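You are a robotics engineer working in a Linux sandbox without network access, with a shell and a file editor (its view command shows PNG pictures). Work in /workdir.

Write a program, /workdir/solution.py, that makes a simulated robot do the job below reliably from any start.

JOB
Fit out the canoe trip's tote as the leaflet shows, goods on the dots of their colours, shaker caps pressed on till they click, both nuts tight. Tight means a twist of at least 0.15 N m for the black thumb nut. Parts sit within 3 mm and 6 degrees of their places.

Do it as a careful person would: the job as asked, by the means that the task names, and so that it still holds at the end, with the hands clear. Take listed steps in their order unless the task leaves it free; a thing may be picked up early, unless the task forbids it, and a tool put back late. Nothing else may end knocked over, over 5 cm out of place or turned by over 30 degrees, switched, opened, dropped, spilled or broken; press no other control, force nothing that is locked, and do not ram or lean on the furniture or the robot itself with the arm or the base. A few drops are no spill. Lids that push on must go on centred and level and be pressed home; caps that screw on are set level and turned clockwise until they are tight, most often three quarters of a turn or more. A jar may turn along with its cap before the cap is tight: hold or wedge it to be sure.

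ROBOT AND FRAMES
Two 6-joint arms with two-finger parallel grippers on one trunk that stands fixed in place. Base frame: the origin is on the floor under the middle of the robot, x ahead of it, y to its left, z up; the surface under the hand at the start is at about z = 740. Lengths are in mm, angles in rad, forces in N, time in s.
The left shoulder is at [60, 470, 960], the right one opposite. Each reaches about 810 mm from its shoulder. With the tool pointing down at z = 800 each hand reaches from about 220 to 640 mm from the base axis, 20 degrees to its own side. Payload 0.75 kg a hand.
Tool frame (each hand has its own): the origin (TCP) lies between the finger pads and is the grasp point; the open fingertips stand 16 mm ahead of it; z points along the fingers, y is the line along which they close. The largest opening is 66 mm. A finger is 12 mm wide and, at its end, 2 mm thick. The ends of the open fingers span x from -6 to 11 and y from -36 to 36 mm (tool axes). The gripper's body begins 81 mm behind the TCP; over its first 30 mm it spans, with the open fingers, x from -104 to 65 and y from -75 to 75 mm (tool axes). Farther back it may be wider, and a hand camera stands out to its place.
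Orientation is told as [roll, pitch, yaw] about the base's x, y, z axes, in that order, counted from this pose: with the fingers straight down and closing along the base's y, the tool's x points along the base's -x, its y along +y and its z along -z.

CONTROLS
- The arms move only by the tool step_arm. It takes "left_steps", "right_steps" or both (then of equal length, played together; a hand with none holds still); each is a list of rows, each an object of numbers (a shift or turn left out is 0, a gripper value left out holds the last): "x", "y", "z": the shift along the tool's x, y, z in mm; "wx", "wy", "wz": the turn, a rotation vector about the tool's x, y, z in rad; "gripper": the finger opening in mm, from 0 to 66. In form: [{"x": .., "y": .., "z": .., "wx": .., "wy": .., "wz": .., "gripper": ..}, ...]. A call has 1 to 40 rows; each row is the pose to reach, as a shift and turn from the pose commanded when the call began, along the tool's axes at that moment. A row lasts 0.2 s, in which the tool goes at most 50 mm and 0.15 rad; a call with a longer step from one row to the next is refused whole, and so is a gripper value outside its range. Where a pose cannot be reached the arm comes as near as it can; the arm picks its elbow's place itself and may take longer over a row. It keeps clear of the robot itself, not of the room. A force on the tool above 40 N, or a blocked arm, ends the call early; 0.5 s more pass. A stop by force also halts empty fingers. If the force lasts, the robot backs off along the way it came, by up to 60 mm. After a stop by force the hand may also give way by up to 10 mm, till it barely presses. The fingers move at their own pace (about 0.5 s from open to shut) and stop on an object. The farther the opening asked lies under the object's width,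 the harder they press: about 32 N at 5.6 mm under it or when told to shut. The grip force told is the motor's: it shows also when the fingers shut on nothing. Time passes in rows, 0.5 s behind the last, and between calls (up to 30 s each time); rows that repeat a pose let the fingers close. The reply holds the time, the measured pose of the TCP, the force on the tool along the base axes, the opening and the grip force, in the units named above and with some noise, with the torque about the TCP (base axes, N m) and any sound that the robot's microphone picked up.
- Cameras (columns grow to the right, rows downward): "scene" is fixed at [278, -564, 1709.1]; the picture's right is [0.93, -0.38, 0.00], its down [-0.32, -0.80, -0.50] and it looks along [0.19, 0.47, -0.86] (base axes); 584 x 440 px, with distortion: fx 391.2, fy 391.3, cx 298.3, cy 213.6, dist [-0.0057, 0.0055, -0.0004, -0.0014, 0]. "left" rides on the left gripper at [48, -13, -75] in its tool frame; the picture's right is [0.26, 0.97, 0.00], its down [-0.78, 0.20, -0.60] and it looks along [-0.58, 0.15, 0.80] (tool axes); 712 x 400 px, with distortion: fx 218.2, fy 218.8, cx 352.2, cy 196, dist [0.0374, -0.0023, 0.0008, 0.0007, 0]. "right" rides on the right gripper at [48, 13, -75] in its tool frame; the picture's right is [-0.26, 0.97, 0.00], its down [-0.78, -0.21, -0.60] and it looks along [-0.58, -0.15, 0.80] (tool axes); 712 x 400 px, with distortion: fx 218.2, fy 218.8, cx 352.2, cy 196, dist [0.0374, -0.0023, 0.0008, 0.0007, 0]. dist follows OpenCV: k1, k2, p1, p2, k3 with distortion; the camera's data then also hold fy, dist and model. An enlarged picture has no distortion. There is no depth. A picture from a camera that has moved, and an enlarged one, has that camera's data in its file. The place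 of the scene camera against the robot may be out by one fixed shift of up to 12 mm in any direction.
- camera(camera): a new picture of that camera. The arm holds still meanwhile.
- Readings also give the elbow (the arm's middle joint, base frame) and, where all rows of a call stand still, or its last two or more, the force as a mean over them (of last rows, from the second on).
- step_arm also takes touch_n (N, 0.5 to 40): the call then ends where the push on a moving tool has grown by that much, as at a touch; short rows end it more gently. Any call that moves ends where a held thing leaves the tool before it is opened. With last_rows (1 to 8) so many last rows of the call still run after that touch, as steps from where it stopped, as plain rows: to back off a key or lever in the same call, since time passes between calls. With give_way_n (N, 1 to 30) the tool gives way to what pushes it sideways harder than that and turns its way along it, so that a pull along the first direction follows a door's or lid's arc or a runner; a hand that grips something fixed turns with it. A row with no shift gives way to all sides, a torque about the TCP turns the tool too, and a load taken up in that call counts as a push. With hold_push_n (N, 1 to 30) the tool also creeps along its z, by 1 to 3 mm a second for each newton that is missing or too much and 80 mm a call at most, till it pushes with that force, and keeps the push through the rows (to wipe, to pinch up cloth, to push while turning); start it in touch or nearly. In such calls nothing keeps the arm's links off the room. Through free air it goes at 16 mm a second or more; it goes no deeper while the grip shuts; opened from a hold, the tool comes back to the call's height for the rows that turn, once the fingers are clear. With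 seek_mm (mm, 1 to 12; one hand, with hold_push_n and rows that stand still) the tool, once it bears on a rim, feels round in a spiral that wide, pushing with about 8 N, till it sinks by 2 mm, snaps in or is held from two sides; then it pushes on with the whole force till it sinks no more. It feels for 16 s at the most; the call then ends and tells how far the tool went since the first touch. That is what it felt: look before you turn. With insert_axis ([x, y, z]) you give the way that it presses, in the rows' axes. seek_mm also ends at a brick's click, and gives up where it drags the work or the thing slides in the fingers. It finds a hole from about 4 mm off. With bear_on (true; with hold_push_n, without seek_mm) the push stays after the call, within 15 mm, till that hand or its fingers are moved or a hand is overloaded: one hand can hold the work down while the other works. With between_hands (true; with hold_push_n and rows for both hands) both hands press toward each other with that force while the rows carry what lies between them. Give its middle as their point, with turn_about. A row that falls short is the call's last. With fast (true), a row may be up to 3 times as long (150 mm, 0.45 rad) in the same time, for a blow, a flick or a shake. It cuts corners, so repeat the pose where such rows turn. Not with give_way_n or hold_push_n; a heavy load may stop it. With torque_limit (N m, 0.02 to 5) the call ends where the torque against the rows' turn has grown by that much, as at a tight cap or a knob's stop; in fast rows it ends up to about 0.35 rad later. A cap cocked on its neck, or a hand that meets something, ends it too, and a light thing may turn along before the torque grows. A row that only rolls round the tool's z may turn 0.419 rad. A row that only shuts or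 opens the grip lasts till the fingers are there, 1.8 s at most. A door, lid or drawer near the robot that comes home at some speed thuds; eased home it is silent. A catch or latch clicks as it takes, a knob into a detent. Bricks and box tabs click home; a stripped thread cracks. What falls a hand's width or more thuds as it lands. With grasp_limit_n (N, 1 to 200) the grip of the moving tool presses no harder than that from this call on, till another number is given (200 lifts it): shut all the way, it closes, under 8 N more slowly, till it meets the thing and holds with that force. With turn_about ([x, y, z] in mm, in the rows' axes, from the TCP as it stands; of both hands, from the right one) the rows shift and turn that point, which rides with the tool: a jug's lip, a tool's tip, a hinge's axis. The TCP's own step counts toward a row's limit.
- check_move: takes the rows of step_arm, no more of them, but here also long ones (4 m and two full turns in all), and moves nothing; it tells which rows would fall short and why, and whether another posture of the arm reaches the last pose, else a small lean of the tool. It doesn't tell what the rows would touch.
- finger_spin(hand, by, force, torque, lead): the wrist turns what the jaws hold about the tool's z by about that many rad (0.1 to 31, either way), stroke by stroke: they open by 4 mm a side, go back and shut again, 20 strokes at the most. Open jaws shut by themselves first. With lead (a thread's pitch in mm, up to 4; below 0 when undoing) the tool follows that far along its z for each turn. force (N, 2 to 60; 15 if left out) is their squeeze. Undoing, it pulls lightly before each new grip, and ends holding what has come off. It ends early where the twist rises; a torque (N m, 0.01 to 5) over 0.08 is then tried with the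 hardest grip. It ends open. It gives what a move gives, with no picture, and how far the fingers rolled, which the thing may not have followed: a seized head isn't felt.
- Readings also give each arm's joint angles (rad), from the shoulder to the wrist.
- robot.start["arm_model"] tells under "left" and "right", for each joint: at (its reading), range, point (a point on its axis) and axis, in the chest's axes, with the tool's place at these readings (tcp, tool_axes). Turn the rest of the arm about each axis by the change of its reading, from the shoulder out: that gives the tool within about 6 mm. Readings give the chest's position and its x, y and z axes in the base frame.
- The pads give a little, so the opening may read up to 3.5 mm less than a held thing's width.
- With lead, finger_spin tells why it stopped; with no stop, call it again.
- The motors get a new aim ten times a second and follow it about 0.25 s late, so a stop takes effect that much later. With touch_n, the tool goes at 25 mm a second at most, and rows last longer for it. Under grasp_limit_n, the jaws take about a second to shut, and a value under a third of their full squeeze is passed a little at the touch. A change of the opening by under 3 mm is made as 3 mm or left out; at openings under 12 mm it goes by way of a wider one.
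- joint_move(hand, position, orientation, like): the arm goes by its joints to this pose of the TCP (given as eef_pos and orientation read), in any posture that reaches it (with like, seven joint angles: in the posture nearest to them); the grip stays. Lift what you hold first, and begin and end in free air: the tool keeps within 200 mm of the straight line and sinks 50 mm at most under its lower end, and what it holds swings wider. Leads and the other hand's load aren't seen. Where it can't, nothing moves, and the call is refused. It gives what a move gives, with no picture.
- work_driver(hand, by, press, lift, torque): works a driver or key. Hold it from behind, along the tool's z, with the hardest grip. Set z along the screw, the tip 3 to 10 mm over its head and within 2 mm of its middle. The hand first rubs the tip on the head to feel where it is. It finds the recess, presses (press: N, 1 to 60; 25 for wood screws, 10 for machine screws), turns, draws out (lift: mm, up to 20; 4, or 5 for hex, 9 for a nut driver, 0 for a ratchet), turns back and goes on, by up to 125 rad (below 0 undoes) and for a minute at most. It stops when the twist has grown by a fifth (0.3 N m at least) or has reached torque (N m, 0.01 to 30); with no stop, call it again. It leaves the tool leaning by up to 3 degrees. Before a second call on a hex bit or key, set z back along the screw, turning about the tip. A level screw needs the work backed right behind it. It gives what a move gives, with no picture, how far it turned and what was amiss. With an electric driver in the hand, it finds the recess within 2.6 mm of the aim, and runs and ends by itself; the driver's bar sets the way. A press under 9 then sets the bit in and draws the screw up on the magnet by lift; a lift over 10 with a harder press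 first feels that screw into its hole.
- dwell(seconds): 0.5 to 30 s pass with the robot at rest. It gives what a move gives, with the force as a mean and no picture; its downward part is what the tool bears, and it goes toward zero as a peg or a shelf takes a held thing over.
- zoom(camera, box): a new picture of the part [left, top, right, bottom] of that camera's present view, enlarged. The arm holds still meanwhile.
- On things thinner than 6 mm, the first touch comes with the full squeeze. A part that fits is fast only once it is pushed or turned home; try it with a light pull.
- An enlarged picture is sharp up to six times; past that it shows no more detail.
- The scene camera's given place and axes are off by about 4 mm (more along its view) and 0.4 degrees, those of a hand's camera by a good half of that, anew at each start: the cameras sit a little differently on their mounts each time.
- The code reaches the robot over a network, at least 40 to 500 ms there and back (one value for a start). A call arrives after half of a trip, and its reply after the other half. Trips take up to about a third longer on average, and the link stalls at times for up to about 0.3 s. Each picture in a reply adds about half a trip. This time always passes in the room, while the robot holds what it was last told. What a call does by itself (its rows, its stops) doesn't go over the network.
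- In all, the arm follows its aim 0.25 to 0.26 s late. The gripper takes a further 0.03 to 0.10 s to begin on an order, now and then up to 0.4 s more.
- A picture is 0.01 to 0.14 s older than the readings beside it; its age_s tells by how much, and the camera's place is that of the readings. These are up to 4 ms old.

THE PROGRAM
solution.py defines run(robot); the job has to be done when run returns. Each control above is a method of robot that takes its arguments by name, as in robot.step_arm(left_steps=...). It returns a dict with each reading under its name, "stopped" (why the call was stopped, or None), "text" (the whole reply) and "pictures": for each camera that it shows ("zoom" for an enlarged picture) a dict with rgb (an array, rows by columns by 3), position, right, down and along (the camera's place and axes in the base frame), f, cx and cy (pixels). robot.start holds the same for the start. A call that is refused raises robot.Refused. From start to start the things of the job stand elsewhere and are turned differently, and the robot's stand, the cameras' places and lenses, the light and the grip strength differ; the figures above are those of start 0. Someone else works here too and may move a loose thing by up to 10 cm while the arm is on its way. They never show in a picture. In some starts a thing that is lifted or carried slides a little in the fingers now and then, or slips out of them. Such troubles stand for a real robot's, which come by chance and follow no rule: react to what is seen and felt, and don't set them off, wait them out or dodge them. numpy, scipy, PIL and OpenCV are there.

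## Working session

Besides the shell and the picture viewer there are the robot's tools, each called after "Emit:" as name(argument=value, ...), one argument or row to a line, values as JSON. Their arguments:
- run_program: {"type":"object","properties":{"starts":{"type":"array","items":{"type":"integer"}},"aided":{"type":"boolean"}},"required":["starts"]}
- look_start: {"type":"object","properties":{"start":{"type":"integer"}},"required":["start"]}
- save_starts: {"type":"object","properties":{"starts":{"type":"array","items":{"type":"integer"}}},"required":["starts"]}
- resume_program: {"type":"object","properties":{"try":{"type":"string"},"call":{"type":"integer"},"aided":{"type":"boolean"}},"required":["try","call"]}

Start 0 reads:
time_s: 0.0
left_eef_pos: [286.9, 35.3, 1035.5]
left_orientation: [0.021, 0.012, -0.005]
left_contact_force: [-0.9, -0.6, -0.3]
left_wrist_torque: [-0.02, 0.0, 0.01]
left_width: 66.0
left_gripper_force: 0.0
left_joint angles: [1.089, 0.51, 0.0, 0.922, 0.0, 1.737, 1.084]
left_elbow: [152.2, 294.0, 1192.9]
right_eef_pos: [322.5, -266.3, 1095.0]
right_orientation: [-0.013, 0.014, 0.003]
right_contact_force: [0.1, -0.6, -0.2]
right_wrist_torque: [-0.01, -0.02, 0.03]
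right_width: 66.0
right_gripper_force: 0.0
right_joint angles: [0.66, -0.073, 0.0, 1.539, 0.0, 1.693, 0.656]
right_elbow: [90.0, -447.0, 1264.3]
chest position: [0.0, -0.1, 960.0]
chest axes: [[1.0, 0.0, 0.0], [0.0, 1.0, 0.0], [0.0, 0.0, 1.0]]
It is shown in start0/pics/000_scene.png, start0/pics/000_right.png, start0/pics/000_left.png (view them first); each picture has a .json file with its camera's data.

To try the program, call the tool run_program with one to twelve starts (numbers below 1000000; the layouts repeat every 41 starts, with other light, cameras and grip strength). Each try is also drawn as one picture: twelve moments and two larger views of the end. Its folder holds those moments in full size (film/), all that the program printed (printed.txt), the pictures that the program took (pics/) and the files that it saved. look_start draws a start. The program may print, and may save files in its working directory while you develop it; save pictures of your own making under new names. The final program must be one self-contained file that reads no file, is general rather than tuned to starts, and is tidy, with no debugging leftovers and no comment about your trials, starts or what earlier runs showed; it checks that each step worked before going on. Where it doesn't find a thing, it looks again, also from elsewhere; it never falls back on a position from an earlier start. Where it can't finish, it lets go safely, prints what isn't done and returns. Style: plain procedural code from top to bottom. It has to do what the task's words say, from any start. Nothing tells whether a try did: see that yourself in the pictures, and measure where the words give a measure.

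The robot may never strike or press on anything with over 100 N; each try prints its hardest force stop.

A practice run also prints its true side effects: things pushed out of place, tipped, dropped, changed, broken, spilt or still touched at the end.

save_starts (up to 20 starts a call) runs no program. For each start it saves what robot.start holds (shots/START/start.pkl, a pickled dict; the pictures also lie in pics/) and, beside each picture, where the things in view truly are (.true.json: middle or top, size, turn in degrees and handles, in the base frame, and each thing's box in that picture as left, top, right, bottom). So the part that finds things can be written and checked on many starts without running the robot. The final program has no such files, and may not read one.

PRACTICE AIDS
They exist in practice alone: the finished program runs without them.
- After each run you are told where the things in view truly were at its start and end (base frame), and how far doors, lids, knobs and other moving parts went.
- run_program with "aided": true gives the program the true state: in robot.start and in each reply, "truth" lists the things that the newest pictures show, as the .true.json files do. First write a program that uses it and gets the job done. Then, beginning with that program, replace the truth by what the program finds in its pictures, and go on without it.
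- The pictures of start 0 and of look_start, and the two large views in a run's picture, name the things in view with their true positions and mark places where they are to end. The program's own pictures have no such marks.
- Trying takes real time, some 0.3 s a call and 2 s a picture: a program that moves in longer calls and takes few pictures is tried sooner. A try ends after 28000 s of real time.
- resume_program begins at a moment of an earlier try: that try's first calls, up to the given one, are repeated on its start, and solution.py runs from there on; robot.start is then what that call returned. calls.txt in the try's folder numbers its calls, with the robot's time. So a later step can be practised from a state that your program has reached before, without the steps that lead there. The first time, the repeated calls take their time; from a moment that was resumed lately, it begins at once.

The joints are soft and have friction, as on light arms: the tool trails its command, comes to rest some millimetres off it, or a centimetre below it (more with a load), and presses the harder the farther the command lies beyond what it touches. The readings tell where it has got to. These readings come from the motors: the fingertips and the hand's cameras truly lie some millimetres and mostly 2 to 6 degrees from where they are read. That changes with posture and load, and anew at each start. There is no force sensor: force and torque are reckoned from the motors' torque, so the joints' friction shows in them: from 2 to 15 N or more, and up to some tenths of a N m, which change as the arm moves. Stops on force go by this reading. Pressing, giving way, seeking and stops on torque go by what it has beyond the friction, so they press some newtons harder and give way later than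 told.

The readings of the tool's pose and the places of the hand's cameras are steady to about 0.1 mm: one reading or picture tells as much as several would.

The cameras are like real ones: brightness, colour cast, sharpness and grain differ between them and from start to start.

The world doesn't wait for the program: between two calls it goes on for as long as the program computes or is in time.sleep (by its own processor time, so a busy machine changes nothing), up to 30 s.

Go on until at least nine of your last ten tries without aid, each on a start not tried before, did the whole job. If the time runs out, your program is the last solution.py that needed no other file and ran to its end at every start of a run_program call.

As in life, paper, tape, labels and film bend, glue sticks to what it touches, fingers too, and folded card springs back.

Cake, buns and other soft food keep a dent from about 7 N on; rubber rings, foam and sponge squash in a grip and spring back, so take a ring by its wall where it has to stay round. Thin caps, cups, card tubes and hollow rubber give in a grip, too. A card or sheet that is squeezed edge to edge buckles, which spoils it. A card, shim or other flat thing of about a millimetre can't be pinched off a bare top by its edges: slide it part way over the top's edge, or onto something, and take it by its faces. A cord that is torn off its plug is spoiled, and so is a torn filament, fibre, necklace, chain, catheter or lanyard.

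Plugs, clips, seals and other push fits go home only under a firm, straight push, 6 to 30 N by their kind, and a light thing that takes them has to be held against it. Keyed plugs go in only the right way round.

```bash
cd /workdir; ls -laR . | head -50; cat start0/pics/*.json; nproc; free -g; python3 -V
```

```text
.:
total 16
drwxr-xr-x  4 agent agent 4096 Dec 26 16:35 .
drwxr-xr-x 22 root  root  4096 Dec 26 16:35 ..
drwxr-xr-x  2 agent agent 4096 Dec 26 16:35 pics
drwxr-xr-x  3 agent agent 4096 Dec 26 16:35 start0

./pics:
total 8
drwxr-xr-x 2 agent agent 4096 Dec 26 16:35 .
drwxr-xr-x 4 agent agent 4096 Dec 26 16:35 ..

./start0:
total 12
drwxr-xr-x 3 agent agent 4096 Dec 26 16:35 .
drwxr-xr-x 4 agent agent 4096 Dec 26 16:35 ..
drwxr-xr-x 2 agent agent 4096 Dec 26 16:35 pics

./start0/pics:
total 1136
drwxr-xr-x 2 agent agent   4096 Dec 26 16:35 .
drwxr-xr-x 3 agent agent   4096 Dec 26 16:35 ..
-rw-r--r-- 1 agent agent    270 Jan  1  1970 000_left.json
-rw-r--r-- 1 agent agent 395945 Jan  1  1970 000_left.png
-rw-r--r-- 1 agent agent    275 Jan  1  1970 000_right.json
-rw-r--r-- 1 agent agent 370518 Jan  1  1970 000_right.png
-rw-r--r-- 1 agent agent    277 Jan  1  1970 000_scene.json
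-rw-r--r-- 1 agent agent 370856 Jan  1  1970 000_scene.png
{"position": [239.3, 21.1, 1110.3], "right": [-0.251, 0.9677, 0.0236], "down": [0.7836, 0.1888, 0.5917], "along": [0.5682, 0.1671, -0.8058], "f": 218.2, "cx": 352.2, "cy": 196.0, "fy": 218.8, "dist": [0.0374, -0.0023, 0.0008, 0.0007, 0], "model": "radial", "age_s": 0.1}{"position": [275.1, -252.7, 1170.0], "right": [0.2519, 0.9676, -0.0154], "down": [0.7854, -0.1951, 0.5875], "along": [0.5655, -0.16, -0.8091], "f": 218.2, "cx": 352.2, "cy": 196.0, "fy": 218.8, "dist": [0.0374, -0.0023, 0.0008, 0.0007, 0], "model": "radial", "age_s": 0.089}{"position": [278.0, -564.0, 1709.1], "right": [0.9269, -0.3753, 0.0], "down": [-0.3245, -0.8013, -0.5026], "along": [0.1886, 0.4659, -0.8645], "f": 391.2, "cx": 298.3, "cy": 213.6, "fy": 391.3, "dist": [-0.0057, 0.0055, -0.0004, -0.0014, 0], "model": "radial", "age_s": 0.104}2
               total        used        free      shared  buff/cache   available
Mem:               3           0           3           0           0           3
Swap:              0           0           0
Python 3.13.15
```

View /workdir/start0/pics/000_scene.png

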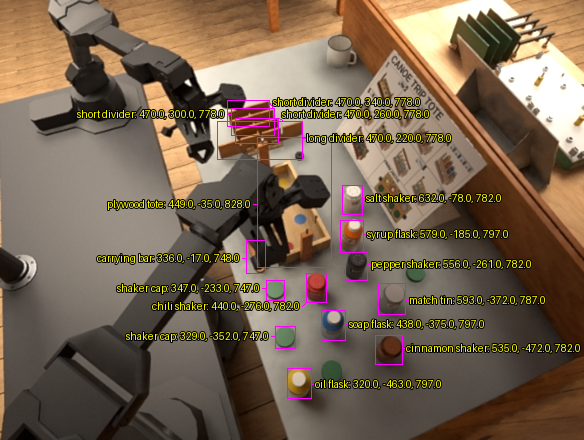

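View /workdir/start0/pics/000_right.png

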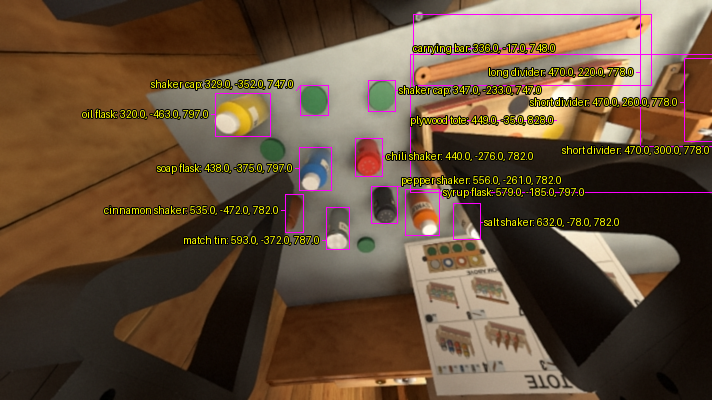

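View /workdir/start0/pics/000_left.png

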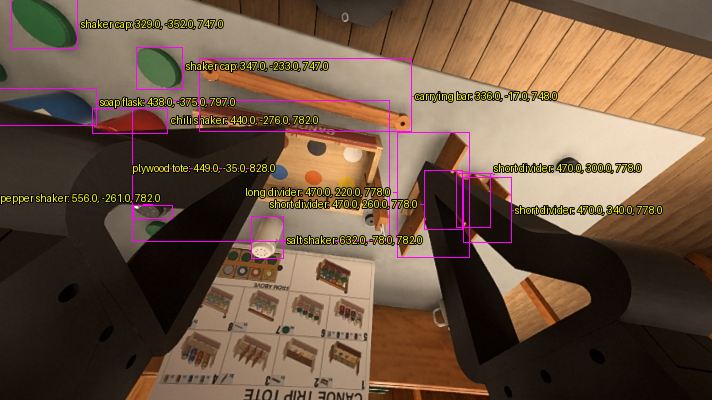

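```bash
cd /workdir; cat > solution.py <<'EOF'
import numpy as np, pickle
from PIL import Image
def run(robot):
    s=robot.start
    print({k:(v if k!='pictures' else None) for k,v in s.items()})
    for i,b in enumerate([[350,40,510,240],[365,50,445,150],[410,90,500,190],[350,110,440,210],[390,140,480,240],[200,90,340,200],[230,130,350,280],[250,170,450,410]]):
        r=robot.zoom(camera='scene',box=b)
        print(r['text'])
    for b in ([170,240,390,400],[190,240,300,330],[270,240,380,330],[170,310,290,400],[270,310,380,400]):
        r=robot.zoom(camera='left',box=b)
    print(r.keys())
EOF
```

```text
(no output)
```

Emit:
run_program(
  starts=[0],
  aided=true,
)

```text
start 0: the program ran to its end; ended at 3 s after 13 calls; force stops 0; side effects: none; picture: runs/001_start0/film.png
truly, at the start (base frame, mm): plywood tote middle [449.0, -35.0, 828.0], turned -88.0 degrees; long divider middle [470.0, 220.0, 778.0], turned 0.0 degrees; short divider middle [470.0, 260.0, 778.0], turned 0.0 degrees; short divider middle [470.0, 300.0, 778.0], turned 0.0 degrees; short divider middle [470.0, 340.0, 778.0], turned 0.0 degrees; salt shaker middle [632.0, -78.0, 782.0], turned 179.0 degrees; pepper shaker middle [556.0, -261.0, 782.0], turned -3.0 degrees; cinnamon shaker middle [535.0, -472.0, 782.0], turned 107.0 degrees; chili shaker middle [440.0, -276.0, 782.0], turned 156.0 degrees; oil flask middle [320.0, -463.0, 797.0], turned 138.0 degrees; syrup flask middle [579.0, -185.0, 797.0], turned 107.0 degrees; soap flask middle [438.0, -375.0, 797.0], turned -18.0 degrees; match tin middle [593.0, -372.0, 787.0], turned -175.0 degrees; carrying bar middle [336.0, -17.0, 748.0], turned -92.0 degrees; shaker cap middle [347.0, -233.0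, 747.0], turned 5.0 degrees; shaker cap middle [329.0, -352.0, 747.0], turned -74.0 degrees
truly, at the end (base frame, mm): plywood tote middle [449.0, -35.0, 828.0], turned -88.0 degrees; long divider middle [470.0, 220.0, 778.0], turned 0.0 degrees; short divider middle [470.0, 260.0, 778.0], turned 0.0 degrees; short divider middle [470.0, 300.0, 778.0], turned 0.0 degrees; short divider middle [470.0, 340.0, 778.0], turned 0.0 degrees; salt shaker middle [632.0, -78.0, 782.0], turned 179.0 degrees; pepper shaker middle [556.0, -261.0, 782.0], turned -3.0 degrees; cinnamon shaker middle [535.0, -472.0, 782.0], turned 107.0 degrees; chili shaker middle [440.0, -276.0, 782.0], turned 156.0 degrees; oil flask middle [320.0, -463.0, 797.0], turned 138.0 degrees; syrup flask middle [579.0, -185.0, 797.0], turned 107.0 degrees; soap flask middle [438.0, -375.0, 797.0], turned -18.0 degrees; match tin middle [593.0, -372.0, 787.0], turned -175.0 degrees; carrying bar middle [336.0, -17.0, 748.0], turned -92.0 degrees; shaker cap middle [347.0, -233.0, 747.0], turned 5.0 degrees; shaker cap middle [329.0, -352.0, 747.0], turned -74.0 degrees
47.0, 95.0], 'yaw': -175.0, 'tilt': 0, 'foot_top_z': [740.0, 835.0]}, {'name': 'carrying bar', 'centre': [336.0, -17.0, 748.0], 'size': [319.0, 26.0, 16.0], 'yaw': -92.0, 'tilt': 0, 'foot_top_z': [740.0, 756.0]}, {'name': 'shaker cap', 'centre': [347.0, -233.0, 747.0], 'size': [48.0, 48.0, 14.0], 'yaw': 5.0, 'tilt': 0, 'foot_top_z': [740.0, 754.0]}, {'name': 'shaker cap', 'centre': [329.0, -352.0, 747.0], 'size': [48.0, 48.0, 14.0], 'yaw': -74.0, 'tilt': 0, 'foot_top_z': [740.0, 754.0]}], 'pictures': None, 'arm_model': {'left': {'at': [1.08926, 0.50929, 0.0, 0.92084, 0.00087, 1.73625, 1.08298], 'range': [[-3.05433, 3.05433], [-1.81514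, 1.22173], [0.0, 0.0], [0.03491, 3.10669], [-3.05433, 3.05433], [-1.8326, 2.19911], [-3.05433, 3.05433]], 'point': [[60.0, 470.0, -48.1], [60.0, 470.0, 0.0], [60.0, 470.0, 0.0], [151.8, 294.3, 232.9], [243.5, 118.8, 260.9], [289.4, 31.0, 275.0], [288.1, 33.3, 170.2]], 'axis': [[0.0, 0.0, -1.0], [0.8863, 0.4631, 0.0], [0.0, 0.0, 0.0], [0.8863, 0.4631, 0.0], [-0.4586, 0.8775, -0.1402], [0.8863, 0.463, -0.0008], [0.0122, -0.0217, 0.9997]], 'slides': [False, False, False, False, False, False, False], 'tcp': [287.0, 35.4, 75.3], 'tool_axes': [[-0.9999, 0.0054, 0.0116], [0.0057, 0.9998, 0.0216], [-0.0114, 0.0217, -0.9997]]}, 'right': {'at': [0.66026, -0.07278, 0.0, 1.5399, -0.00035, 1.69367, 0.65572], 'range': [[-3.05433, 3.05433], [-1.81514, 1.22173], [0.0, 0.0], [0.03491, 3.10669], [-3.05433, 3.05433], [-1.8326, 2.19911], [-3.05433, 3.05433]], 'point': [[60.0, -470.0, -48.0], [60.0, -470.0, 0.0], [60.0, -470.0, 0.0], [89.7, -447.0, 303.5], [246.8, -325.0, 324.2], [325.3, -264.0, 334.6], [323.8, -265.2, 229.9]], 'axis': [[0.0, 0.0, 1.0], [-0.6133, 0.7898, 0.0], [0.0, 0.0, 0.0], [-0.6133, 0.7898, 0.0], [0.7856, 0.61, 0.1035], [-0.6133, 0.7899, -0.0004], [-0.015, -0.0121, -0.9998]], 'slides': [False, False, False, False, False, False, False], 'tcp': [322.4, -266.4, 134.9], 'tool_axes': [[-0.9999, -0.0036, 0.0142], [-0.0038, 0.9999, -0.012], [-0.0142, -0.0121, -0.9998]]}}}
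2.21 times; it has an f, cx and cy of its own
4.42 times; it has an f, cx and cy of its own
4.42 times; it has an f, cx and cy of its own
4.42 times; it has an f, cx and cy of its own
4.42 times; it has an f, cx and cy of its own
4.02 times; it has an f, cx and cy of its own
2.95 times; it has an f, cx and cy of its own
1.84 times; it has an f, cx and cy of its own
dict_keys(['stopped', 'text', '4.66 times; it has an f, cx and cy of its own', 'truth', 'pictures'])
```

Emit:
save_starts(
  starts=[0,1,2,3,4,5,6,7,8,9,10,11,12,13,14,15,16,17,18,19],
)

```text
shots/0: start.pkl, pics/000_scene.true.json, pics/000_right.true.json, pics/000_left.true.json
shots/1: start.pkl, pics/000_scene.true.json, pics/000_right.true.json, pics/000_left.true.json
shots/2: start.pkl, pics/000_scene.true.json, pics/000_right.true.json, pics/000_left.true.json
shots/3: start.pkl, pics/000_scene.true.json, pics/000_right.true.json, pics/000_left.true.json
shots/4: start.pkl, pics/000_scene.true.json, pics/000_right.true.json, pics/000_left.true.json
shots/5: start.pkl, pics/000_scene.true.json, pics/000_right.true.json, pics/000_left.true.json
shots/6: start.pkl, pics/000_scene.true.json, pics/000_right.true.json, pics/000_left.true.json
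shots/7: start.pkl, pics/000_scene.true.json, pics/000_right.true.json, pics/000_left.true.json
shots/8: start.pkl, pics/000_scene.true.json, pics/000_right.true.json, pics/000_left.true.json
shots/9: start.pkl, pics/000_scene.true.json, pics/000_right.true.json, pics/000_left.true.json
shots/10: start.pkl, pics/000_scene.true.json, pics/000_right.true.json, pics/000_left.true.json
shots/11: start.pkl, pics/000_scene.true.json, pics/000_right.true.json, pics/000_left.true.json
shots/12: start.pkl, pics/000_scene.true.json, pics/000_right.true.json, pics/000_left.true.json
shots/13: start.pkl, pics/000_scene.true.json, pics/000_right.true.json, pics/000_left.true.json
shots/14: start.pkl, pics/000_scene.true.json, pics/000_right.true.json, pics/000_left.true.json
shots/15: start.pkl, pics/000_scene.true.json, pics/000_right.true.json, pics/000_left.true.json
shots/16: start.pkl, pics/000_scene.true.json, pics/000_right.true.json, pics/000_left.true.json
shots/17: start.pkl, pics/000_scene.true.json, pics/000_right.true.json, pics/000_left.true.json
shots/18: start.pkl, pics/000_scene.true.json, pics/000_right.true.json, pics/000_left.true.json
shots/19: start.pkl, pics/000_scene.true.json, pics/000_right.true.json, pics/000_left.true.json
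```

```bash
cd /workdir; ls -R runs/001_start0 | head -70; cat runs/001_start0/printed.txt | head -c 6000; cat shots/0/pics/000_scene.true.json
```

```text
runs/001_start0:
calls.txt
film
film.png
pics
printed.txt
solution.py

runs/001_start0/film:
00_0s.png
01_0s.png
02_0s.png
03_0s.png
04_0s.png
05_0s.png
06_3s.png
07_3s.png
08_3s.png
09_3s.png
10_3s.png
11_3s.png

runs/001_start0/pics:
000_left.json
000_left.png
000_right.json
000_right.png
000_scene.json
000_scene.png
001_zoom.json
001_zoom.png
002_zoom.json
002_zoom.png
003_zoom.json
003_zoom.png
004_zoom.json
004_zoom.png
005_zoom.json
005_zoom.png
006_zoom.json
006_zoom.png
007_zoom.json
007_zoom.png
008_zoom.json
008_zoom.png
009_zoom.json
009_zoom.png
010_zoom.json
010_zoom.png
011_zoom.json
011_zoom.png
012_zoom.json
012_zoom.png
013_zoom.json
013_zoom.png
{'stopped': None, 'text': 'time_s: 0.0\nleft_eef_pos: [286.9, 35.3, 1035.5]\nleft_orientation: [0.021, 0.012, -0.005]\nleft_contact_force: [-0.9, -0.6, -0.3]\nleft_wrist_torque: [-0.02, 0.0, 0.01]\nleft_width: 66.0\nleft_gripper_force: 0.0\nleft_joint angles: [1.089, 0.51, 0.0, 0.922, 0.0, 1.737, 1.084]\nleft_elbow: [152.2, 294.0, 1192.9]\nright_eef_pos: [322.5, -266.3, 1095.0]\nright_orientation: [-0.013, 0.014, 0.003]\nright_contact_force: [0.1, -0.6, -0.2]\nright_wrist_torque: [-0.01, -0.02, 0.03]\nright_width: 66.0\nright_gripper_force: 0.0\nright_joint angles: [0.66, -0.073, 0.0, 1.539, 0.0, 1.693, 0.656]\nright_elbow: [90.0, -447.0, 1264.3]\nchest position: [0.0, -0.1, 960.0]\nchest axes: [[1.0, 0.0, 0.0], [0.0, 1.0, 0.0], [0.0, 0.0, 1.0]]', 'time_s': 0.0, 'left_eef_pos': [286.9, 35.3, 1035.5], 'left_orientation': [0.021, 0.012, -0.005], 'left_contact_force': [-0.9, -0.6, -0.3], 'left_wrist_torque': [-0.02, 0.0, 0.01], 'left_width': 66.0, 'left_gripper_force':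 0.0, 'left_joint angles': [1.089, 0.51, 0.0, 0.922, 0.0, 1.737, 1.084], 'left_elbow': [152.2, 294.0, 1192.9], 'right_eef_pos': [322.5, -266.3, 1095.0], 'right_orientation': [-0.013, 0.014, 0.003], 'right_contact_force': [0.1, -0.6, -0.2], 'right_wrist_torque': [-0.01, -0.02, 0.03], 'right_width': 66.0, 'right_gripper_force': 0.0, 'right_joint angles': [0.66, -0.073, 0.0, 1.539, 0.0, 1.693, 0.656], 'right_elbow': [90.0, -447.0, 1264.3], 'chest position': [0.0, -0.1, 960.0], 'chest axes': [[1.0, 0.0, 0.0], [0.0, 1.0, 0.0], [0.0, 0.0, 1.0]], 'truth': [{'name': 'plywood tote', 'centre': [449.0, -35.0, 828.0], 'size': [307.0, 147.0, 176.0], 'yaw': -88.0, 'tilt': 0, 'foot_top_z': [740.0, 916.0]}, {'name': 'long divider', 'centre': [470.0, 220.0, 778.0], 'size': [268.0, 5.0, 60.0], 'yaw': 0.0, 'tilt': 0, 'foot_top_z': [748.0, 808.0]}, {'name': 'short divider', 'centre': [470.0, 260.0, 778.0], 'size': [136.0, 5.0, 60.0], 'yaw': 0.0, 'tilt': 0, 'foot_top_z': [748.0, 808.0]}, {'name': 'short divider', 'centre': [470.0, 300.0, 778.0], 'size': [136.0, 5.0, 60.0], 'yaw': 0.0, 'tilt': 0, 'foot_top_z': [748.0, 808.0]}, {'name': 'short divider', 'centre': [470.0, 340.0, 778.0], 'size': [136.0, 5.0, 60.0], 'yaw': 0.0, 'tilt': 0, 'foot_top_z': [748.0, 808.0]}, {'name': 'salt shaker', 'centre': [632.0, -78.0, 782.0], 'size': [48.0, 48.0, 84.0], 'yaw': 179.0, 'tilt': 0, 'foot_top_z': [740.0, 824.0]}, {'name': 'pepper shaker', 'centre': [556.0, -261.0, 782.0], 'size': [48.0, 48.0, 84.0], 'yaw': -3.0, 'tilt': 0, 'foot_top_z': [740.0, 824.0]}, {'name': 'cinnamon shaker', 'centre': [535.0, -472.0, 782.0], 'size': [48.0, 48.0, 84.0], 'yaw': 107.0, 'tilt': 0, 'foot_top_z': [740.0, 824.0]}, {'name': 'chili shaker', 'centre': [440.0, -276.0, 782.0], 'size': [48.0, 48.0, 84.0], 'yaw': 156.0, 'tilt':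 0, 'foot_top_z': [740.0, 824.0]}, {'name': 'oil flask', 'centre': [320.0, -463.0, 797.0], 'size': [49.0, 49.0, 114.0], 'yaw': 138.0, 'tilt': 0, 'foot_top_z': [740.0, 854.0]}, {'name': 'syrup flask', 'centre': [579.0, -185.0, 797.0], 'size': [49.0, 49.0, 114.0], 'yaw': 107.0, 'tilt': 0, 'foot_top_z': [740.0, 854.0]}, {'name': 'soap flask', 'centre': [438.0, -375.0, 797.0], 'size': [49.0, 49.0, 114.0], 'yaw': -18.0, 'tilt': 0, 'foot_top_z': [740.0, 854.0]}, {'name': 'match tin', 'centre': [593.0, -372.0, 787.0], 'size': [47.0, 47.0, 95.0], 'yaw': -175.0, 'tilt': 0, 'foot_top_z': [740.0, 835.0]}, {'name': 'carrying bar', 'centre': [336.0, -17.0, 748.0], 'size': [319.0, 26.0, 16.0], 'yaw': -92.0, 'tilt': 0, 'foot_top_z': [740.0, 756.0]}, {'name': 'shaker cap', 'centre': [347.0, -233.0, 747.0], 'size': [48.0, 48.0, 14.0], 'yaw': 5.0, 'tilt': 0, 'foot_top_z': [740.0, 754.0]}, {'name': 'shaker cap', 'centre': [329.0, -352.0, 747.0], 'size': [48.0, 48.0, 14.0], 'yaw': -74.0, 'tilt': 0, 'foot_top_z': [740.0, 754.0]}], 'pictures': None, 'arm_model': {'left': {'at': [1.08926, 0.50929, 0.0, 0.92084, 0.00087, 1.73625, 1.08298], 'range': [[-3.05433, 3.05433], [-1.81514, 1.22173], [0.0, 0.0], [0.03491, 3.10669], [-3.05433, 3.05433], [-1.8326, 2.19911], [-3.05433, 3.05433]], 'point': [[60.0, 470.0, -48.1], [60.0, 470.0, 0.0], [60.0, 470.0, 0.0], [151.8, 294.3, 232.9], [243.5, 118.8, 260.9], [289.4, 31.0, 275.0], [288.1, 33.3, 170.2]], 'axis': [[0.0, 0.0, -1.0], [0.8863, 0.4631, 0.0], [0.0, 0.0, 0.0], [0.8863, 0.4631, 0.0], [-0.4586, 0.8775, -0.1402], [0.8863, 0.463, -0.0008], [0.0122, -0.0217, 0.9997]], 'slides': [False, False, False, False, False, False, False], 'tcp': [287.0, 35.4, 75.3], 'tool_axes': [[-0.9999, 0.0054, 0.0116], [0.0057, 0.9998, 0.0216], [-0.0114, 0.0217, -0.9997]]},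 'right': {'at': [0.66026, -0.07278, 0.0, 1.5399, -0.00035, 1.69367, 0.65572], 'range': [[-3.05433, 3.05433], [-1.81514, 1.22173], [0.0, 0.0], [0.03491, 3.10669], [-3.05433, 3.05433], [-1.8326, 2.19911], [-3.05433, 3.05433]], 'point': [[60.0, -470.0, -48.0], [60.0, -470.0, 0.0], [60.0, -470.0, 0.0], [89.7, -447.0, 303.5], [246.8, -325.0, 324.2], [325.3, -264.0, 334.6], [323.8, -265.2, 229.9]], 'axis': [[0.0, 0.0, 1.0], [-0.6133, 0.7898, 0.0], [0.0, 0.0, 0.0], [-0.6133, 0.7898, 0.0], [0.7856, 0.61, 0.1035], [-0.6133, 0.7899, -0.0004], [-0.015, -0.0121, -0.9998]], 'slides': [False, False, False, False, False, False, False], 'tcp': [322.4, -266.4, 134.9], 'tool_axes': [[-0.9999, -0.0036, 0.0142], [-0.0038, 0.9999, -0.012], [-0.0142, -0.0121, -0.9998]]}}}
2.21 times; it has an f, cx and cy of its own
4.42 times; it has an f, cx and cy of its own
4.42 times; it has an f, cx and cy of its own
4.42 times; it has an f, cx and cy of its own
4.42 times; it has an f, cx and cy of its own
4.02 times; it has an f, cx and cy of its own
2.95 times; it has an f, cx and cy of its own
1.84 times; it has an f, cx and cy of its own
dict_keys(['stopped', 'text', '4.66 times; it has an f, cx and cy of its own', 'truth', 'pictures'])
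{"time_s": 0.0, "things": [{"name": "plywood tote", "centre": [449.0, -35.0, 828.0], "size": [307.0, 147.0, 176.0], "yaw": -88.0, "tilt": 0, "foot_top_z": [740.0, 916.0], "box": [257, 137, 331, 267]}, {"name": "long divider", "centre": [470.0, 220.0, 778.0], "size": [268.0, 5.0, 60.0], "yaw": 0.0, "tilt": 0, "foot_top_z": [748.0, 808.0], "box": [217, 121, 302, 159]}, {"name": "short divider", "centre": [470.0, 260.0, 778.0], "size": [136.0, 5.0, 60.0], "yaw": 0.0, "tilt": 0, "foot_top_z": [748.0, 808.0], "box": [235, 118, 278, 143]}, {"name": "short divider", "centre": [470.0, 300.0, 778.0], "size": [136.0, 5.0, 60.0], "yaw": 0.0, "tilt": 0, "foot_top_z": [748.0, 808.0], "box": [231, 108, 274, 135]}, {"name": "short divider", "centre": [470.0, 340.0, 778.0], "size": [136.0, 5.0, 60.0], "yaw": 0.0, "tilt": 0, "foot_top_z": [748.0, 808.0], "box": [227, 100, 269, 126]}, {"name": "salt shaker", "centre": [632.0, -78.0, 782.0], "size": [48.0, 48.0, 84.0], "yaw": 179.0, "tilt": 0, "foot_top_z": [740.0, 824.0], "box": [342, 185, 362, 214]}, {"name": "pepper shaker", "centre": [556.0, -261.0, 782.0], "size": [48.0, 48.0, 84.0], "yaw": -3.0, "tilt": 0, "foot_top_z": [740.0, 824.0], "box": [345, 252, 367, 280]}, {"name": "cinnamon shaker", "centre": [535.0, -472.0, 782.0], "size": [48.0, 48.0, 84.0], "yaw": 107.0, "tilt": 0, "foot_top_z": [740.0, 824.0], "box": [375, 335, 402, 364]}, {"name": "chili shaker", "centre": [440.0, -276.0, 782.0], "size": [48.0, 48.0, 84.0], "yaw": 156.0, "tilt": 0, "foot_top_z": [740.0, 824.0], "box": [306, 273, 326, 302]}, {"name": "oil flask", "centre": [320.0, -463.0, 797.0], "size": [49.0, 49.0, 114.0], "yaw": 138.0, "tilt": 0, "foot_top_z": [740.0, 854.0], "box": [287, 368, 311, 398]}, {"name": "syrup flask", "centre": [579.0, -185.0, 797.0], "size":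 [49.0, 49.0, 114.0], "yaw": 107.0, "tilt": 0, "foot_top_z": [740.0, 854.0], "box": [340, 220, 363, 252]}, {"name": "soap flask", "centre": [438.0, -375.0, 797.0], "size": [49.0, 49.0, 114.0], "yaw": -18.0, "tilt": 0, "foot_top_z": [740.0, 854.0], "box": [321, 310, 345, 340]}, {"name": "match tin", "centre": [593.0, -372.0, 787.0], "size": [47.0, 47.0, 95.0], "yaw": -175.0, "tilt": 0, "foot_top_z": [740.0, 835.0], "box": [378, 283, 405, 314]}, {"name": "carrying bar", "centre": [336.0, -17.0, 748.0], "size": [319.0, 26.0, 16.0], "yaw": -92.0, "tilt": 0, "foot_top_z": [740.0, 756.0], "box": [246, 240, 265, 273]}, {"name": "shaker cap", "centre": [347.0, -233.0, 747.0], "size": [48.0, 48.0, 14.0], "yaw": 5.0, "tilt": 0, "foot_top_z": [740.0, 754.0], "box": [266, 280, 284, 300]}, {"name": "shaker cap", "centre": [329.0, -352.0, 747.0], "size": [48.0, 48.0, 14.0], "yaw": -74.0, "tilt": 0, "foot_top_z": [740.0, 754.0], "box": [275, 326, 295, 348]}]}
```

View /workdir/runs/001_start0/pics/001_zoom.png

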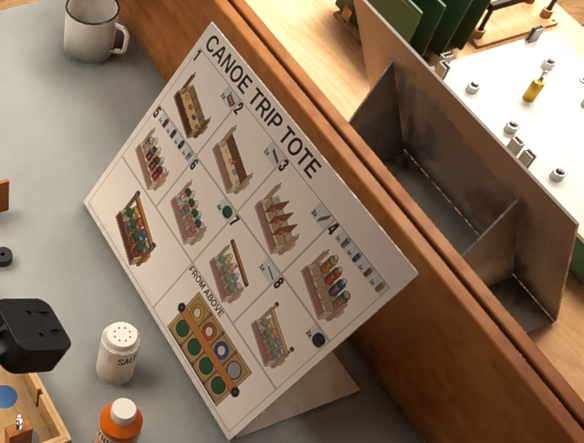

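View /workdir/runs/001_start0/pics/009_zoom.png

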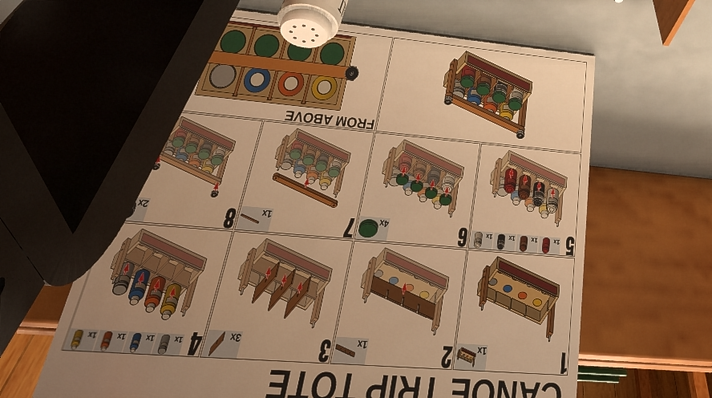

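View /workdir/runs/001_start0/film.png

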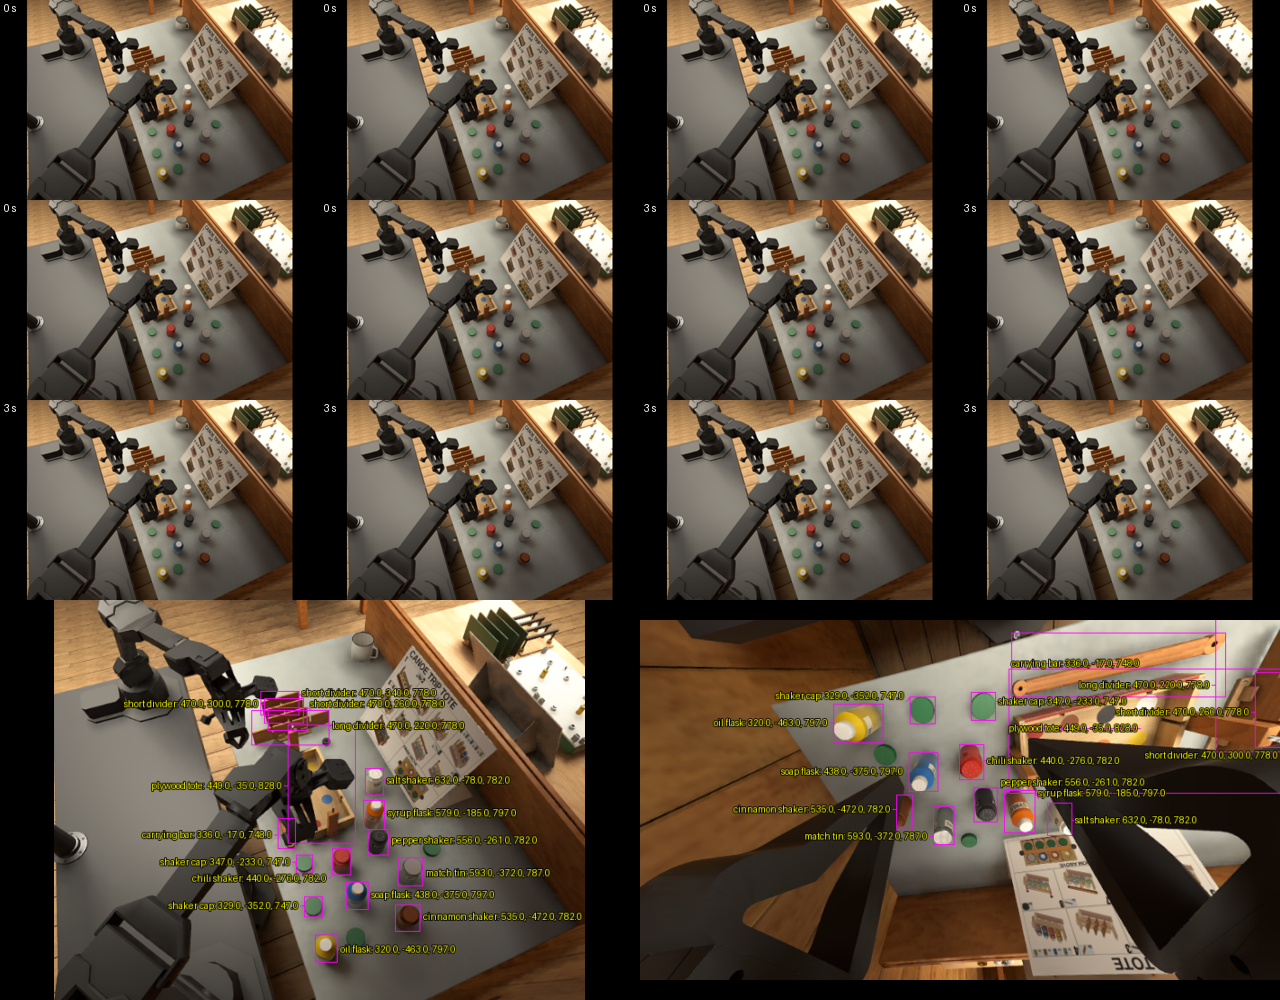

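```bash
cd /workdir; cat > /tmp/m.py <<'EOF'
import pickle, numpy as np, json, glob
from PIL import Image
ims=[]
for s in range(20):
    st=pickle.load(open(f'shots/{s}/start.pkl','rb'))
    ims.append(st['pictures']['scene']['rgb'])
    T={}
    for c in ['scene','left','right']:
        for t in json.load(open(f'shots/{s}/pics/000_{c}.true.json'))['things']:
            T[(t['name'],tuple(t['centre']))]=t
    print(s, st['left_eef_pos'], st['right_eef_pos'], st['pictures']['scene']['position'], st['pictures']['scene']['rgb'].shape, st['pictures']['scene']['f'], st['pictures']['left']['f'], st['chest position'])
    print('   ', '; '.join(f"{t['name']} {[int(v) for v in t['centre']]} {int(t['yaw'])}" for t in T.values()))
for k in range(2):
    rows=[np.hstack(ims[k*9+3*i:k*9+3*i+3]) for i in range(3)]
    Image.fromarray(np.vstack(rows)).save(f'pics/starts{k}.png')
EOF
python3 /tmp/m.py
```

```text
0 [286.9, 35.3, 1035.5] [322.5, -266.3, 1095.0] [ 278.  -564.  1709.1] (440, 584, 3) 391.2 218.2 [0.0, -0.1, 960.0]
    plywood tote [449, -35, 828] -88; long divider [470, 220, 778] 0; short divider [470, 260, 778] 0; short divider [470, 300, 778] 0; short divider [470, 340, 778] 0; salt shaker [632, -78, 782] 179; pepper shaker [556, -261, 782] -3; cinnamon shaker [535, -472, 782] 107; chili shaker [440, -276, 782] 156; oil flask [320, -463, 797] 138; syrup flask [579, -185, 797] 107; soap flask [438, -375, 797] -18; match tin [593, -372, 787] -175; carrying bar [336, -17, 748] -92; shaker cap [347, -233, 747] 5; shaker cap [329, -352, 747] -74
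1 [350.2, 46.5, 1004.0] [353.8, -222.5, 1022.2] [ 203.2  809.7 1437.5] (440, 584, 3) 394.0 218.2 [0.0, -0.0, 960.1]
    plywood tote [462, 4, 828] 88; long divider [470, 220, 778] 0; short divider [470, 260, 778] 0; short divider [470, 300, 778] 0; short divider [470, 340, 778] 0; salt shaker [492, -354, 782] -122; pepper shaker [610, -311, 782] 97; cinnamon shaker [346, -447, 782] 64; chili shaker [615, -81, 782] 134; oil flask [449, -224, 797] 171; syrup flask [718, -322, 797] -170; soap flask [315, -357, 797] 73; match tin [583, -483, 787] -84; carrying bar [339, 26, 748] -95; shaker cap [324, -184, 747] -51; shaker cap [448, -525, 747] 69
2 [338.8, 100.7, 1040.3] [324.9, -137.7, 1023.2] [-292.8  970.9 2181.5] (440, 584, 3) 597.8 218.2 [-0.1, 0.1, 960.0]
    plywood tote [471, 44, 828] 49; long divider [420, 270, 778] 0; short divider [420, 310, 778] 0; short divider [420, 350, 778] 0; short divider [420, 390, 778] 0; salt shaker [740, -184, 782] 7; pepper shaker [463, -428, 782] 60; cinnamon shaker [648, -184, 782] -91; chili shaker [381, -172, 782] -100; oil flask [429, -291, 797] -115; syrup flask [278, -325, 797] 82; soap flask [459, -205, 797] 91; match tin [558, -179, 787] -78; carrying bar [268, 80, 748] -86; shaker cap [270, -169, 747] -157; shaker cap [293, -253, 747] -13
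3 [349.6, 47.4, 1006.0] [378.0, -279.8, 1020.4] [ -46.4  566.5 1887. ] (440, 584, 3) 597.8 218.2 [0.0, -0.1, 959.9]
    plywood tote [558, 4, 828] 127; long divider [520, 220, 778] 0; short divider [520, 260, 778] 0; short divider [520, 300, 778] 0; short divider [520, 340, 778] 0; salt shaker [463, -284, 782] 36; pepper shaker [343, -392, 782] 90; cinnamon shaker [733, -302, 782] -19; chili shaker [515, -391, 782] -60; oil flask [585, -243, 797] -46; syrup flask [702, -227, 797] -82; soap flask [642, -502, 797] -71; match tin [614, -363, 787] -71; carrying bar [360, 8, 748] -96; shaker cap [360, -213, 747] -82; shaker cap [361, -297, 747] 146
4 [336.5, 106.1, 1026.0] [368.3, -196.0, 1024.0] [-358.3  791.5 2237.9] (440, 584, 3) 597.8 218.2 [0.0, 0.1, 960.0]
    plywood tote [429, 55, 828] -91; long divider [420, 270, 778] 0; short divider [420, 310, 778] 0; short divider [420, 350, 778] 0; short divider [420, 390, 778] 0; salt shaker [436, -265, 782] -25; pepper shaker [588, 95, 782] -56; cinnamon shaker [677, -338, 782] 11; chili shaker [536, -208, 782] -29; oil flask [368, -390, 797] 2; syrup flask [462, -141, 797] -5; soap flask [508, -364, 797] -173; match tin [648, -190, 787] -157; carrying bar [286, 84, 748] 93; shaker cap [306, -138, 747] -161; shaker cap [325, -465, 747] -172
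5 [332.1, 121.0, 989.2] [356.8, -217.7, 1026.9] [-1034.5  1072.2  2299.8] (440, 584, 3) 597.8 218.2 [-0.0, -0.2, 960.0]
    plywood tote [434, 13, 828] -91; long divider [420, 270, 778] 0; short divider [420, 310, 778] 0; short divider [420, 350, 778] 0; short divider [420, 390, 778] 0; salt shaker [401, -217, 782] -54; pepper shaker [553, -86, 782] -93; cinnamon shaker [518, -247, 782] 142; chili shaker [538, -365, 782] -115; oil flask [452, -449, 797] 132; syrup flask [454, -371, 797] -1; soap flask [375, -331, 797] -53; match tin [693, -174, 787] 122; carrying bar [290, 42, 748] 88; shaker cap [298, -173, 747] -76; shaker cap [283, -355, 747] -48
6 [280.1, 72.4, 1058.4] [300.8, -186.4, 1081.4] [-490.5  792.3 2090.1] (440, 584, 3) 597.8 218.2 [-0.0, 0.1, 960.1]
    plywood tote [596, 81, 828] 106; long divider [520, 270, 778] 0; short divider [520, 310, 778] 0; short divider [520, 350, 778] 0; short divider [520, 390, 778] 0; salt shaker [435, -425, 782] 92; pepper shaker [557, -151, 782] 124; cinnamon shaker [637, -239, 782] -7; chili shaker [371, -177, 782] -88; oil flask [527, -251, 797] -38; syrup flask [714, -308, 797] 59; soap flask [716, -148, 797] -166; match tin [662, -444, 787] 136; carrying bar [386, 29, 748] 102; shaker cap [460, -332, 747] 64; shaker cap [367, -311, 747] 98
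7 [326.7, 135.4, 1026.7] [316.8, -156.4, 1068.7] [-144.5  962.3 2175.5] (440, 584, 3) 597.8 218.2 [0.0, -0.0, 959.9]
    plywood tote [410, 77, 828] -86; long divider [420, 270, 778] 0; short divider [420, 310, 778] 0; short divider [420, 350, 778] 0; short divider [420, 390, 778] 0; salt shaker [398, -250, 782] 165; pepper shaker [550, 130, 782] 48; cinnamon shaker [565, 38, 782] -6; chili shaker [533, -427, 782] 178; oil flask [366, -176, 797] -10; syrup flask [544, -132, 797] -156; soap flask [551, -275, 797] -62; match tin [562, -47, 787] 65; carrying bar [271, 52, 748] -87; shaker cap [279, -198, 747] -109; shaker cap [329, -424, 747] -160
8 [277.5, 81.7, 1080.5] [265.0, -115.2, 1085.5] [ 160.9  714.6 1390. ] (440, 584, 3) 425.4 218.2 [-0.0, 0.0, 960.0]
    plywood tote [457, 26, 828] -92; long divider [470, 220, 778] 0; short divider [470, 260, 778] 0; short divider [470, 300, 778] 0; short divider [470, 340, 778] 0; salt shaker [426, -207, 782] -80; pepper shaker [550, -229, 782] 67; cinnamon shaker [573, -386, 782] -35; chili shaker [588, -29, 782] 128; oil flask [409, -473, 797] -11; syrup flask [585, -510, 797] 144; soap flask [650, -167, 797] -51; match tin [685, -312, 787] -93; carrying bar [329, -21, 748] -89; shaker cap [339, -225, 747] -98; shaker cap [350, -328, 747] -79
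9 [350.6, 34.2, 990.3] [415.9, -333.2, 1013.7] [  62.6  361.2 1721.1] (440, 584, 3) 441.8 218.2 [0.1, -0.0, 959.9]
    plywood tote [482, -27, 828] 82; long divider [470, 170, 778] 0; short divider [470, 210, 778] 0; short divider [470, 250, 778] 0; short divider [470, 290, 778] 0; salt shaker [635, -212, 782] -39; pepper shaker [548, -239, 782] -81; cinnamon shaker [475, -258, 782] -96; chili shaker [315, -432, 782] -90; oil flask [728, -378, 797] -118; syrup flask [677, -493, 797] 5; soap flask [371, -542, 797] 138; match tin [601, -402, 787] -73; carrying bar [332, -52, 748] -88; shaker cap [396, -281, 747] -63; shaker cap [506, -354, 747] 148
10 [345.2, 74.7, 1004.7] [379.5, -273.4, 1080.9] [-287.9  805.6 1816.5] (440, 584, 3) 597.3 218.2 [-0.1, 0.1, 959.9]
    plywood tote [407, 44, 828] 93; long divider [420, 270, 778] 0; short divider [420, 310, 778] 0; short divider [420, 350, 778] 0; short divider [420, 390, 778] 0; salt shaker [468, -201, 782] -69; pepper shaker [547, 131, 782] -178; cinnamon shaker [332, -448, 782] 145; chili shaker [255, -427, 782] 101; oil flask [267, -327, 797] -137; syrup flask [556, -126, 797] -16; soap flask [546, -438, 797] 75; match tin [478, -360, 787] 129; carrying bar [269, 37, 748] -89; shaker cap [357, -162, 747] -109; shaker cap [265, -202, 747] -174
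11 [348.1, 56.4, 1012.5] [368.2, -279.0, 1050.5] [-207.5  944.5 2170.4] (440, 584, 3) 597.8 218.2 [0.1, 0.1, 960.0]
    plywood tote [428, 26, 828] -86; long divider [420, 220, 778] 0; short divider [420, 260, 778] 0; short divider [420, 300, 778] 0; short divider [420, 340, 778] 0; salt shaker [347, -289, 782] 38; pepper shaker [615, -249, 782] -7; cinnamon shaker [354, -525, 782] 12; chili shaker [449, -406, 782] 99; oil flask [460, -487, 797] 124; syrup flask [537, -222, 797] -89; soap flask [535, -290, 797] 92; match tin [576, -92, 787] -164; carrying bar [250, 17, 748] -90; shaker cap [431, -322, 747] -116; shaker cap [448, -229, 747] 174
12 [326.5, 137.4, 1034.3] [383.3, -162.3, 966.9] [-129.8 1007.1 2192.7] (440, 584, 3) 597.8 218.2 [0.2, 0.0, 959.8]
    plywood tote [469, 68, 828] -87; long divider [470, 270, 778] 0; short divider [470, 310, 778] 0; short divider [470, 350, 778] 0; short divider [470, 390, 778] 0; salt shaker [697, -292, 782] 139; pepper shaker [502, -137, 782] -18; cinnamon shaker [527, -345, 782] 1; chili shaker [430, -216, 782] -42; oil flask [640, -405, 797] -147; syrup flask [621, -91, 797] 72; soap flask [612, -181, 797] 87; match tin [602, 29, 787] -30; carrying bar [334, 13, 748] -85; shaker cap [353, -206, 747] -79; shaker cap [424, -332, 747] -65
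13 [321.7, 146.4, 1012.4] [321.5, -147.0, 1032.8] [ 220.1  825.7 1936.2] (440, 584, 3) 588.4 218.2 [0.3, -0.1, 960.0]
    plywood tote [514, 54, 828] 86; long divider [420, 270, 778] 0; short divider [420, 310, 778] 0; short divider [420, 350, 778] 0; short divider [420, 390, 778] 0; salt shaker [353, -35, 782] -69; pepper shaker [692, -351, 782] -3; cinnamon shaker [396, -484, 782] -24; chili shaker [346, 104, 782] -86; oil flask [316, -308, 797] -25; syrup flask [599, -185, 797] -92; soap flask [531, -263, 797] -82; match tin [428, -259, 787] -25; carrying bar [259, 85, 748] -93; shaker cap [511, -160, 747] 127; shaker cap [426, -164, 747] -36
14 [342.4, 85.9, 1005.6] [373.6, -237.4, 1010.2] [-429.1  934.2 2170.2] (440, 584, 3) 597.8 218.2 [0.2, 0.2, 960.1]
    plywood tote [506, 55, 828] -90; long divider [520, 270, 778] 0; short divider [520, 310, 778] 0; short divider [520, 350, 778] 0; short divider [520, 390, 778] 0; salt shaker [799, -288, 782] 66; pepper shaker [599, -338, 782] 174; cinnamon shaker [507, -155, 782] -173; chili shaker [373, -371, 782] 103; oil flask [554, -433, 797] -92; syrup flask [520, -269, 797] -10; soap flask [600, -236, 797] -52; match tin [632, -104, 787] 36; carrying bar [363, 37, 748] -88; shaker cap [402, -234, 747] 111; shaker cap [465, -444, 747] 61
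15 [273.9, 95.5, 1084.5] [260.4, -126.5, 1095.6] [-190.9 1191.4 2074.7] (440, 584, 3) 597.8 218.2 [-0.0, -0.2, 959.9]
    plywood tote [401, 50, 828] -91; long divider [420, 270, 778] 0; short divider [420, 310, 778] 0; short divider [420, 350, 778] 0; short divider [420, 390, 778] 0; salt shaker [383, -222, 782] -180; pepper shaker [555, -1, 782] 124; cinnamon shaker [636, -448, 782] -158; chili shaker [357, -298, 782] -142; oil flask [619, -254, 797] 154; syrup flask [628, -132, 797] -61; soap flask [542, -363, 797] -85; match tin [544, -287, 787] -98; carrying bar [280, 84, 748] -93; shaker cap [443, -478, 747] 133; shaker cap [524, -192, 747] -156
16 [282.6, 61.9, 1055.7] [318.7, -153.5, 1018.9] [ 297.6  731.1 1541.5] (440, 584, 3) 420.9 218.2 [0.2, -0.1, 960.1]
    plywood tote [496, 66, 828] 91; long divider [420, 270, 778] 0; short divider [420, 310, 778] 0; short divider [420, 350, 778] 0; short divider [420, 390, 778] 0; salt shaker [383, -248, 782] -172; pepper shaker [628, -429, 782] -26; cinnamon shaker [705, -302, 782] -104; chili shaker [544, -161, 782] -99; oil flask [408, -335, 797] -77; syrup flask [541, -245, 797] -129; soap flask [522, -334, 797] -94; match tin [695, -226, 787] -10; carrying bar [313, 16, 748] 92; shaker cap [282, -251, 747] -110; shaker cap [276, -341, 747] -133
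17 [277.3, 83.4, 1057.5] [361.0, -210.4, 1011.1] [-405.5  750.7 2250.6] (440, 584, 3) 597.8 218.2 [-0.0, -0.2, 960.1]
    plywood tote [412, 44, 828] -88; long divider [420, 270, 778] 0; short divider [420, 310, 778] 0; short divider [420, 350, 778] 0; short divider [420, 390, 778] 0; salt shaker [342, -260, 782] 19; pepper shaker [506, -460, 782] 111; cinnamon shaker [485, -234, 782] -156; chili shaker [367, -156, 782] -101; oil flask [693, -343, 797] -66; syrup flask [548, 112, 797] -150; soap flask [431, -320, 797] -36; match tin [670, -210, 787] 131; carrying bar [270, -9, 748] -85; shaker cap [566, -156, 747] -140; shaker cap [270, -279, 747] -96
18 [345.9, 68.7, 966.2] [333.0, -253.6, 1094.3] [-107.4  913.8 2214.8] (440, 584, 3) 597.8 218.2 [-0.1, -0.2, 960.0]
    plywood tote [418, 8, 828] -88; long divider [420, 220, 778] 0; short divider [420, 260, 778] 0; short divider [420, 300, 778] 0; short divider [420, 340, 778] 0; salt shaker [446, -375, 782] -86; pepper shaker [350, -376, 782] -22; cinnamon shaker [366, -276, 782] -82; chili shaker [587, -81, 782] -95; oil flask [569, -490, 797] -97; syrup flask [582, 20, 797] -79; soap flask [661, -304, 797] 86; match tin [539, -326, 787] -78; carrying bar [255, -7, 748] -87; shaker cap [487, -448, 747] -32; shaker cap [385, -199, 747] 17
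19 [332.4, 121.0, 1018.9] [331.7, -121.4, 1044.4] [-620.9 1485.4 2205.8] (440, 584, 3) 597.8 218.2 [-0.2, -0.0, 960.1]
    plywood tote [425, 72, 828] -79; long divider [420, 270, 778] 0; short divider [420, 310, 778] 0; short divider [420, 350, 778] 0; short divider [420, 390, 778] 0; salt shaker [479, -346, 782] 71; pepper shaker [629, 66, 782] 98; cinnamon shaker [430, -237, 782] -67; chili shaker [473, -151, 782] 118; oil flask [324, -434, 797] -108; syrup flask [334, -243, 797] 70; soap flask [543, -269, 797] 167; match tin [599, -34, 787] -116; carrying bar [255, 69, 748] -88; shaker cap [349, -158, 747] 127; shaker cap [604, -155, 747] 102
```

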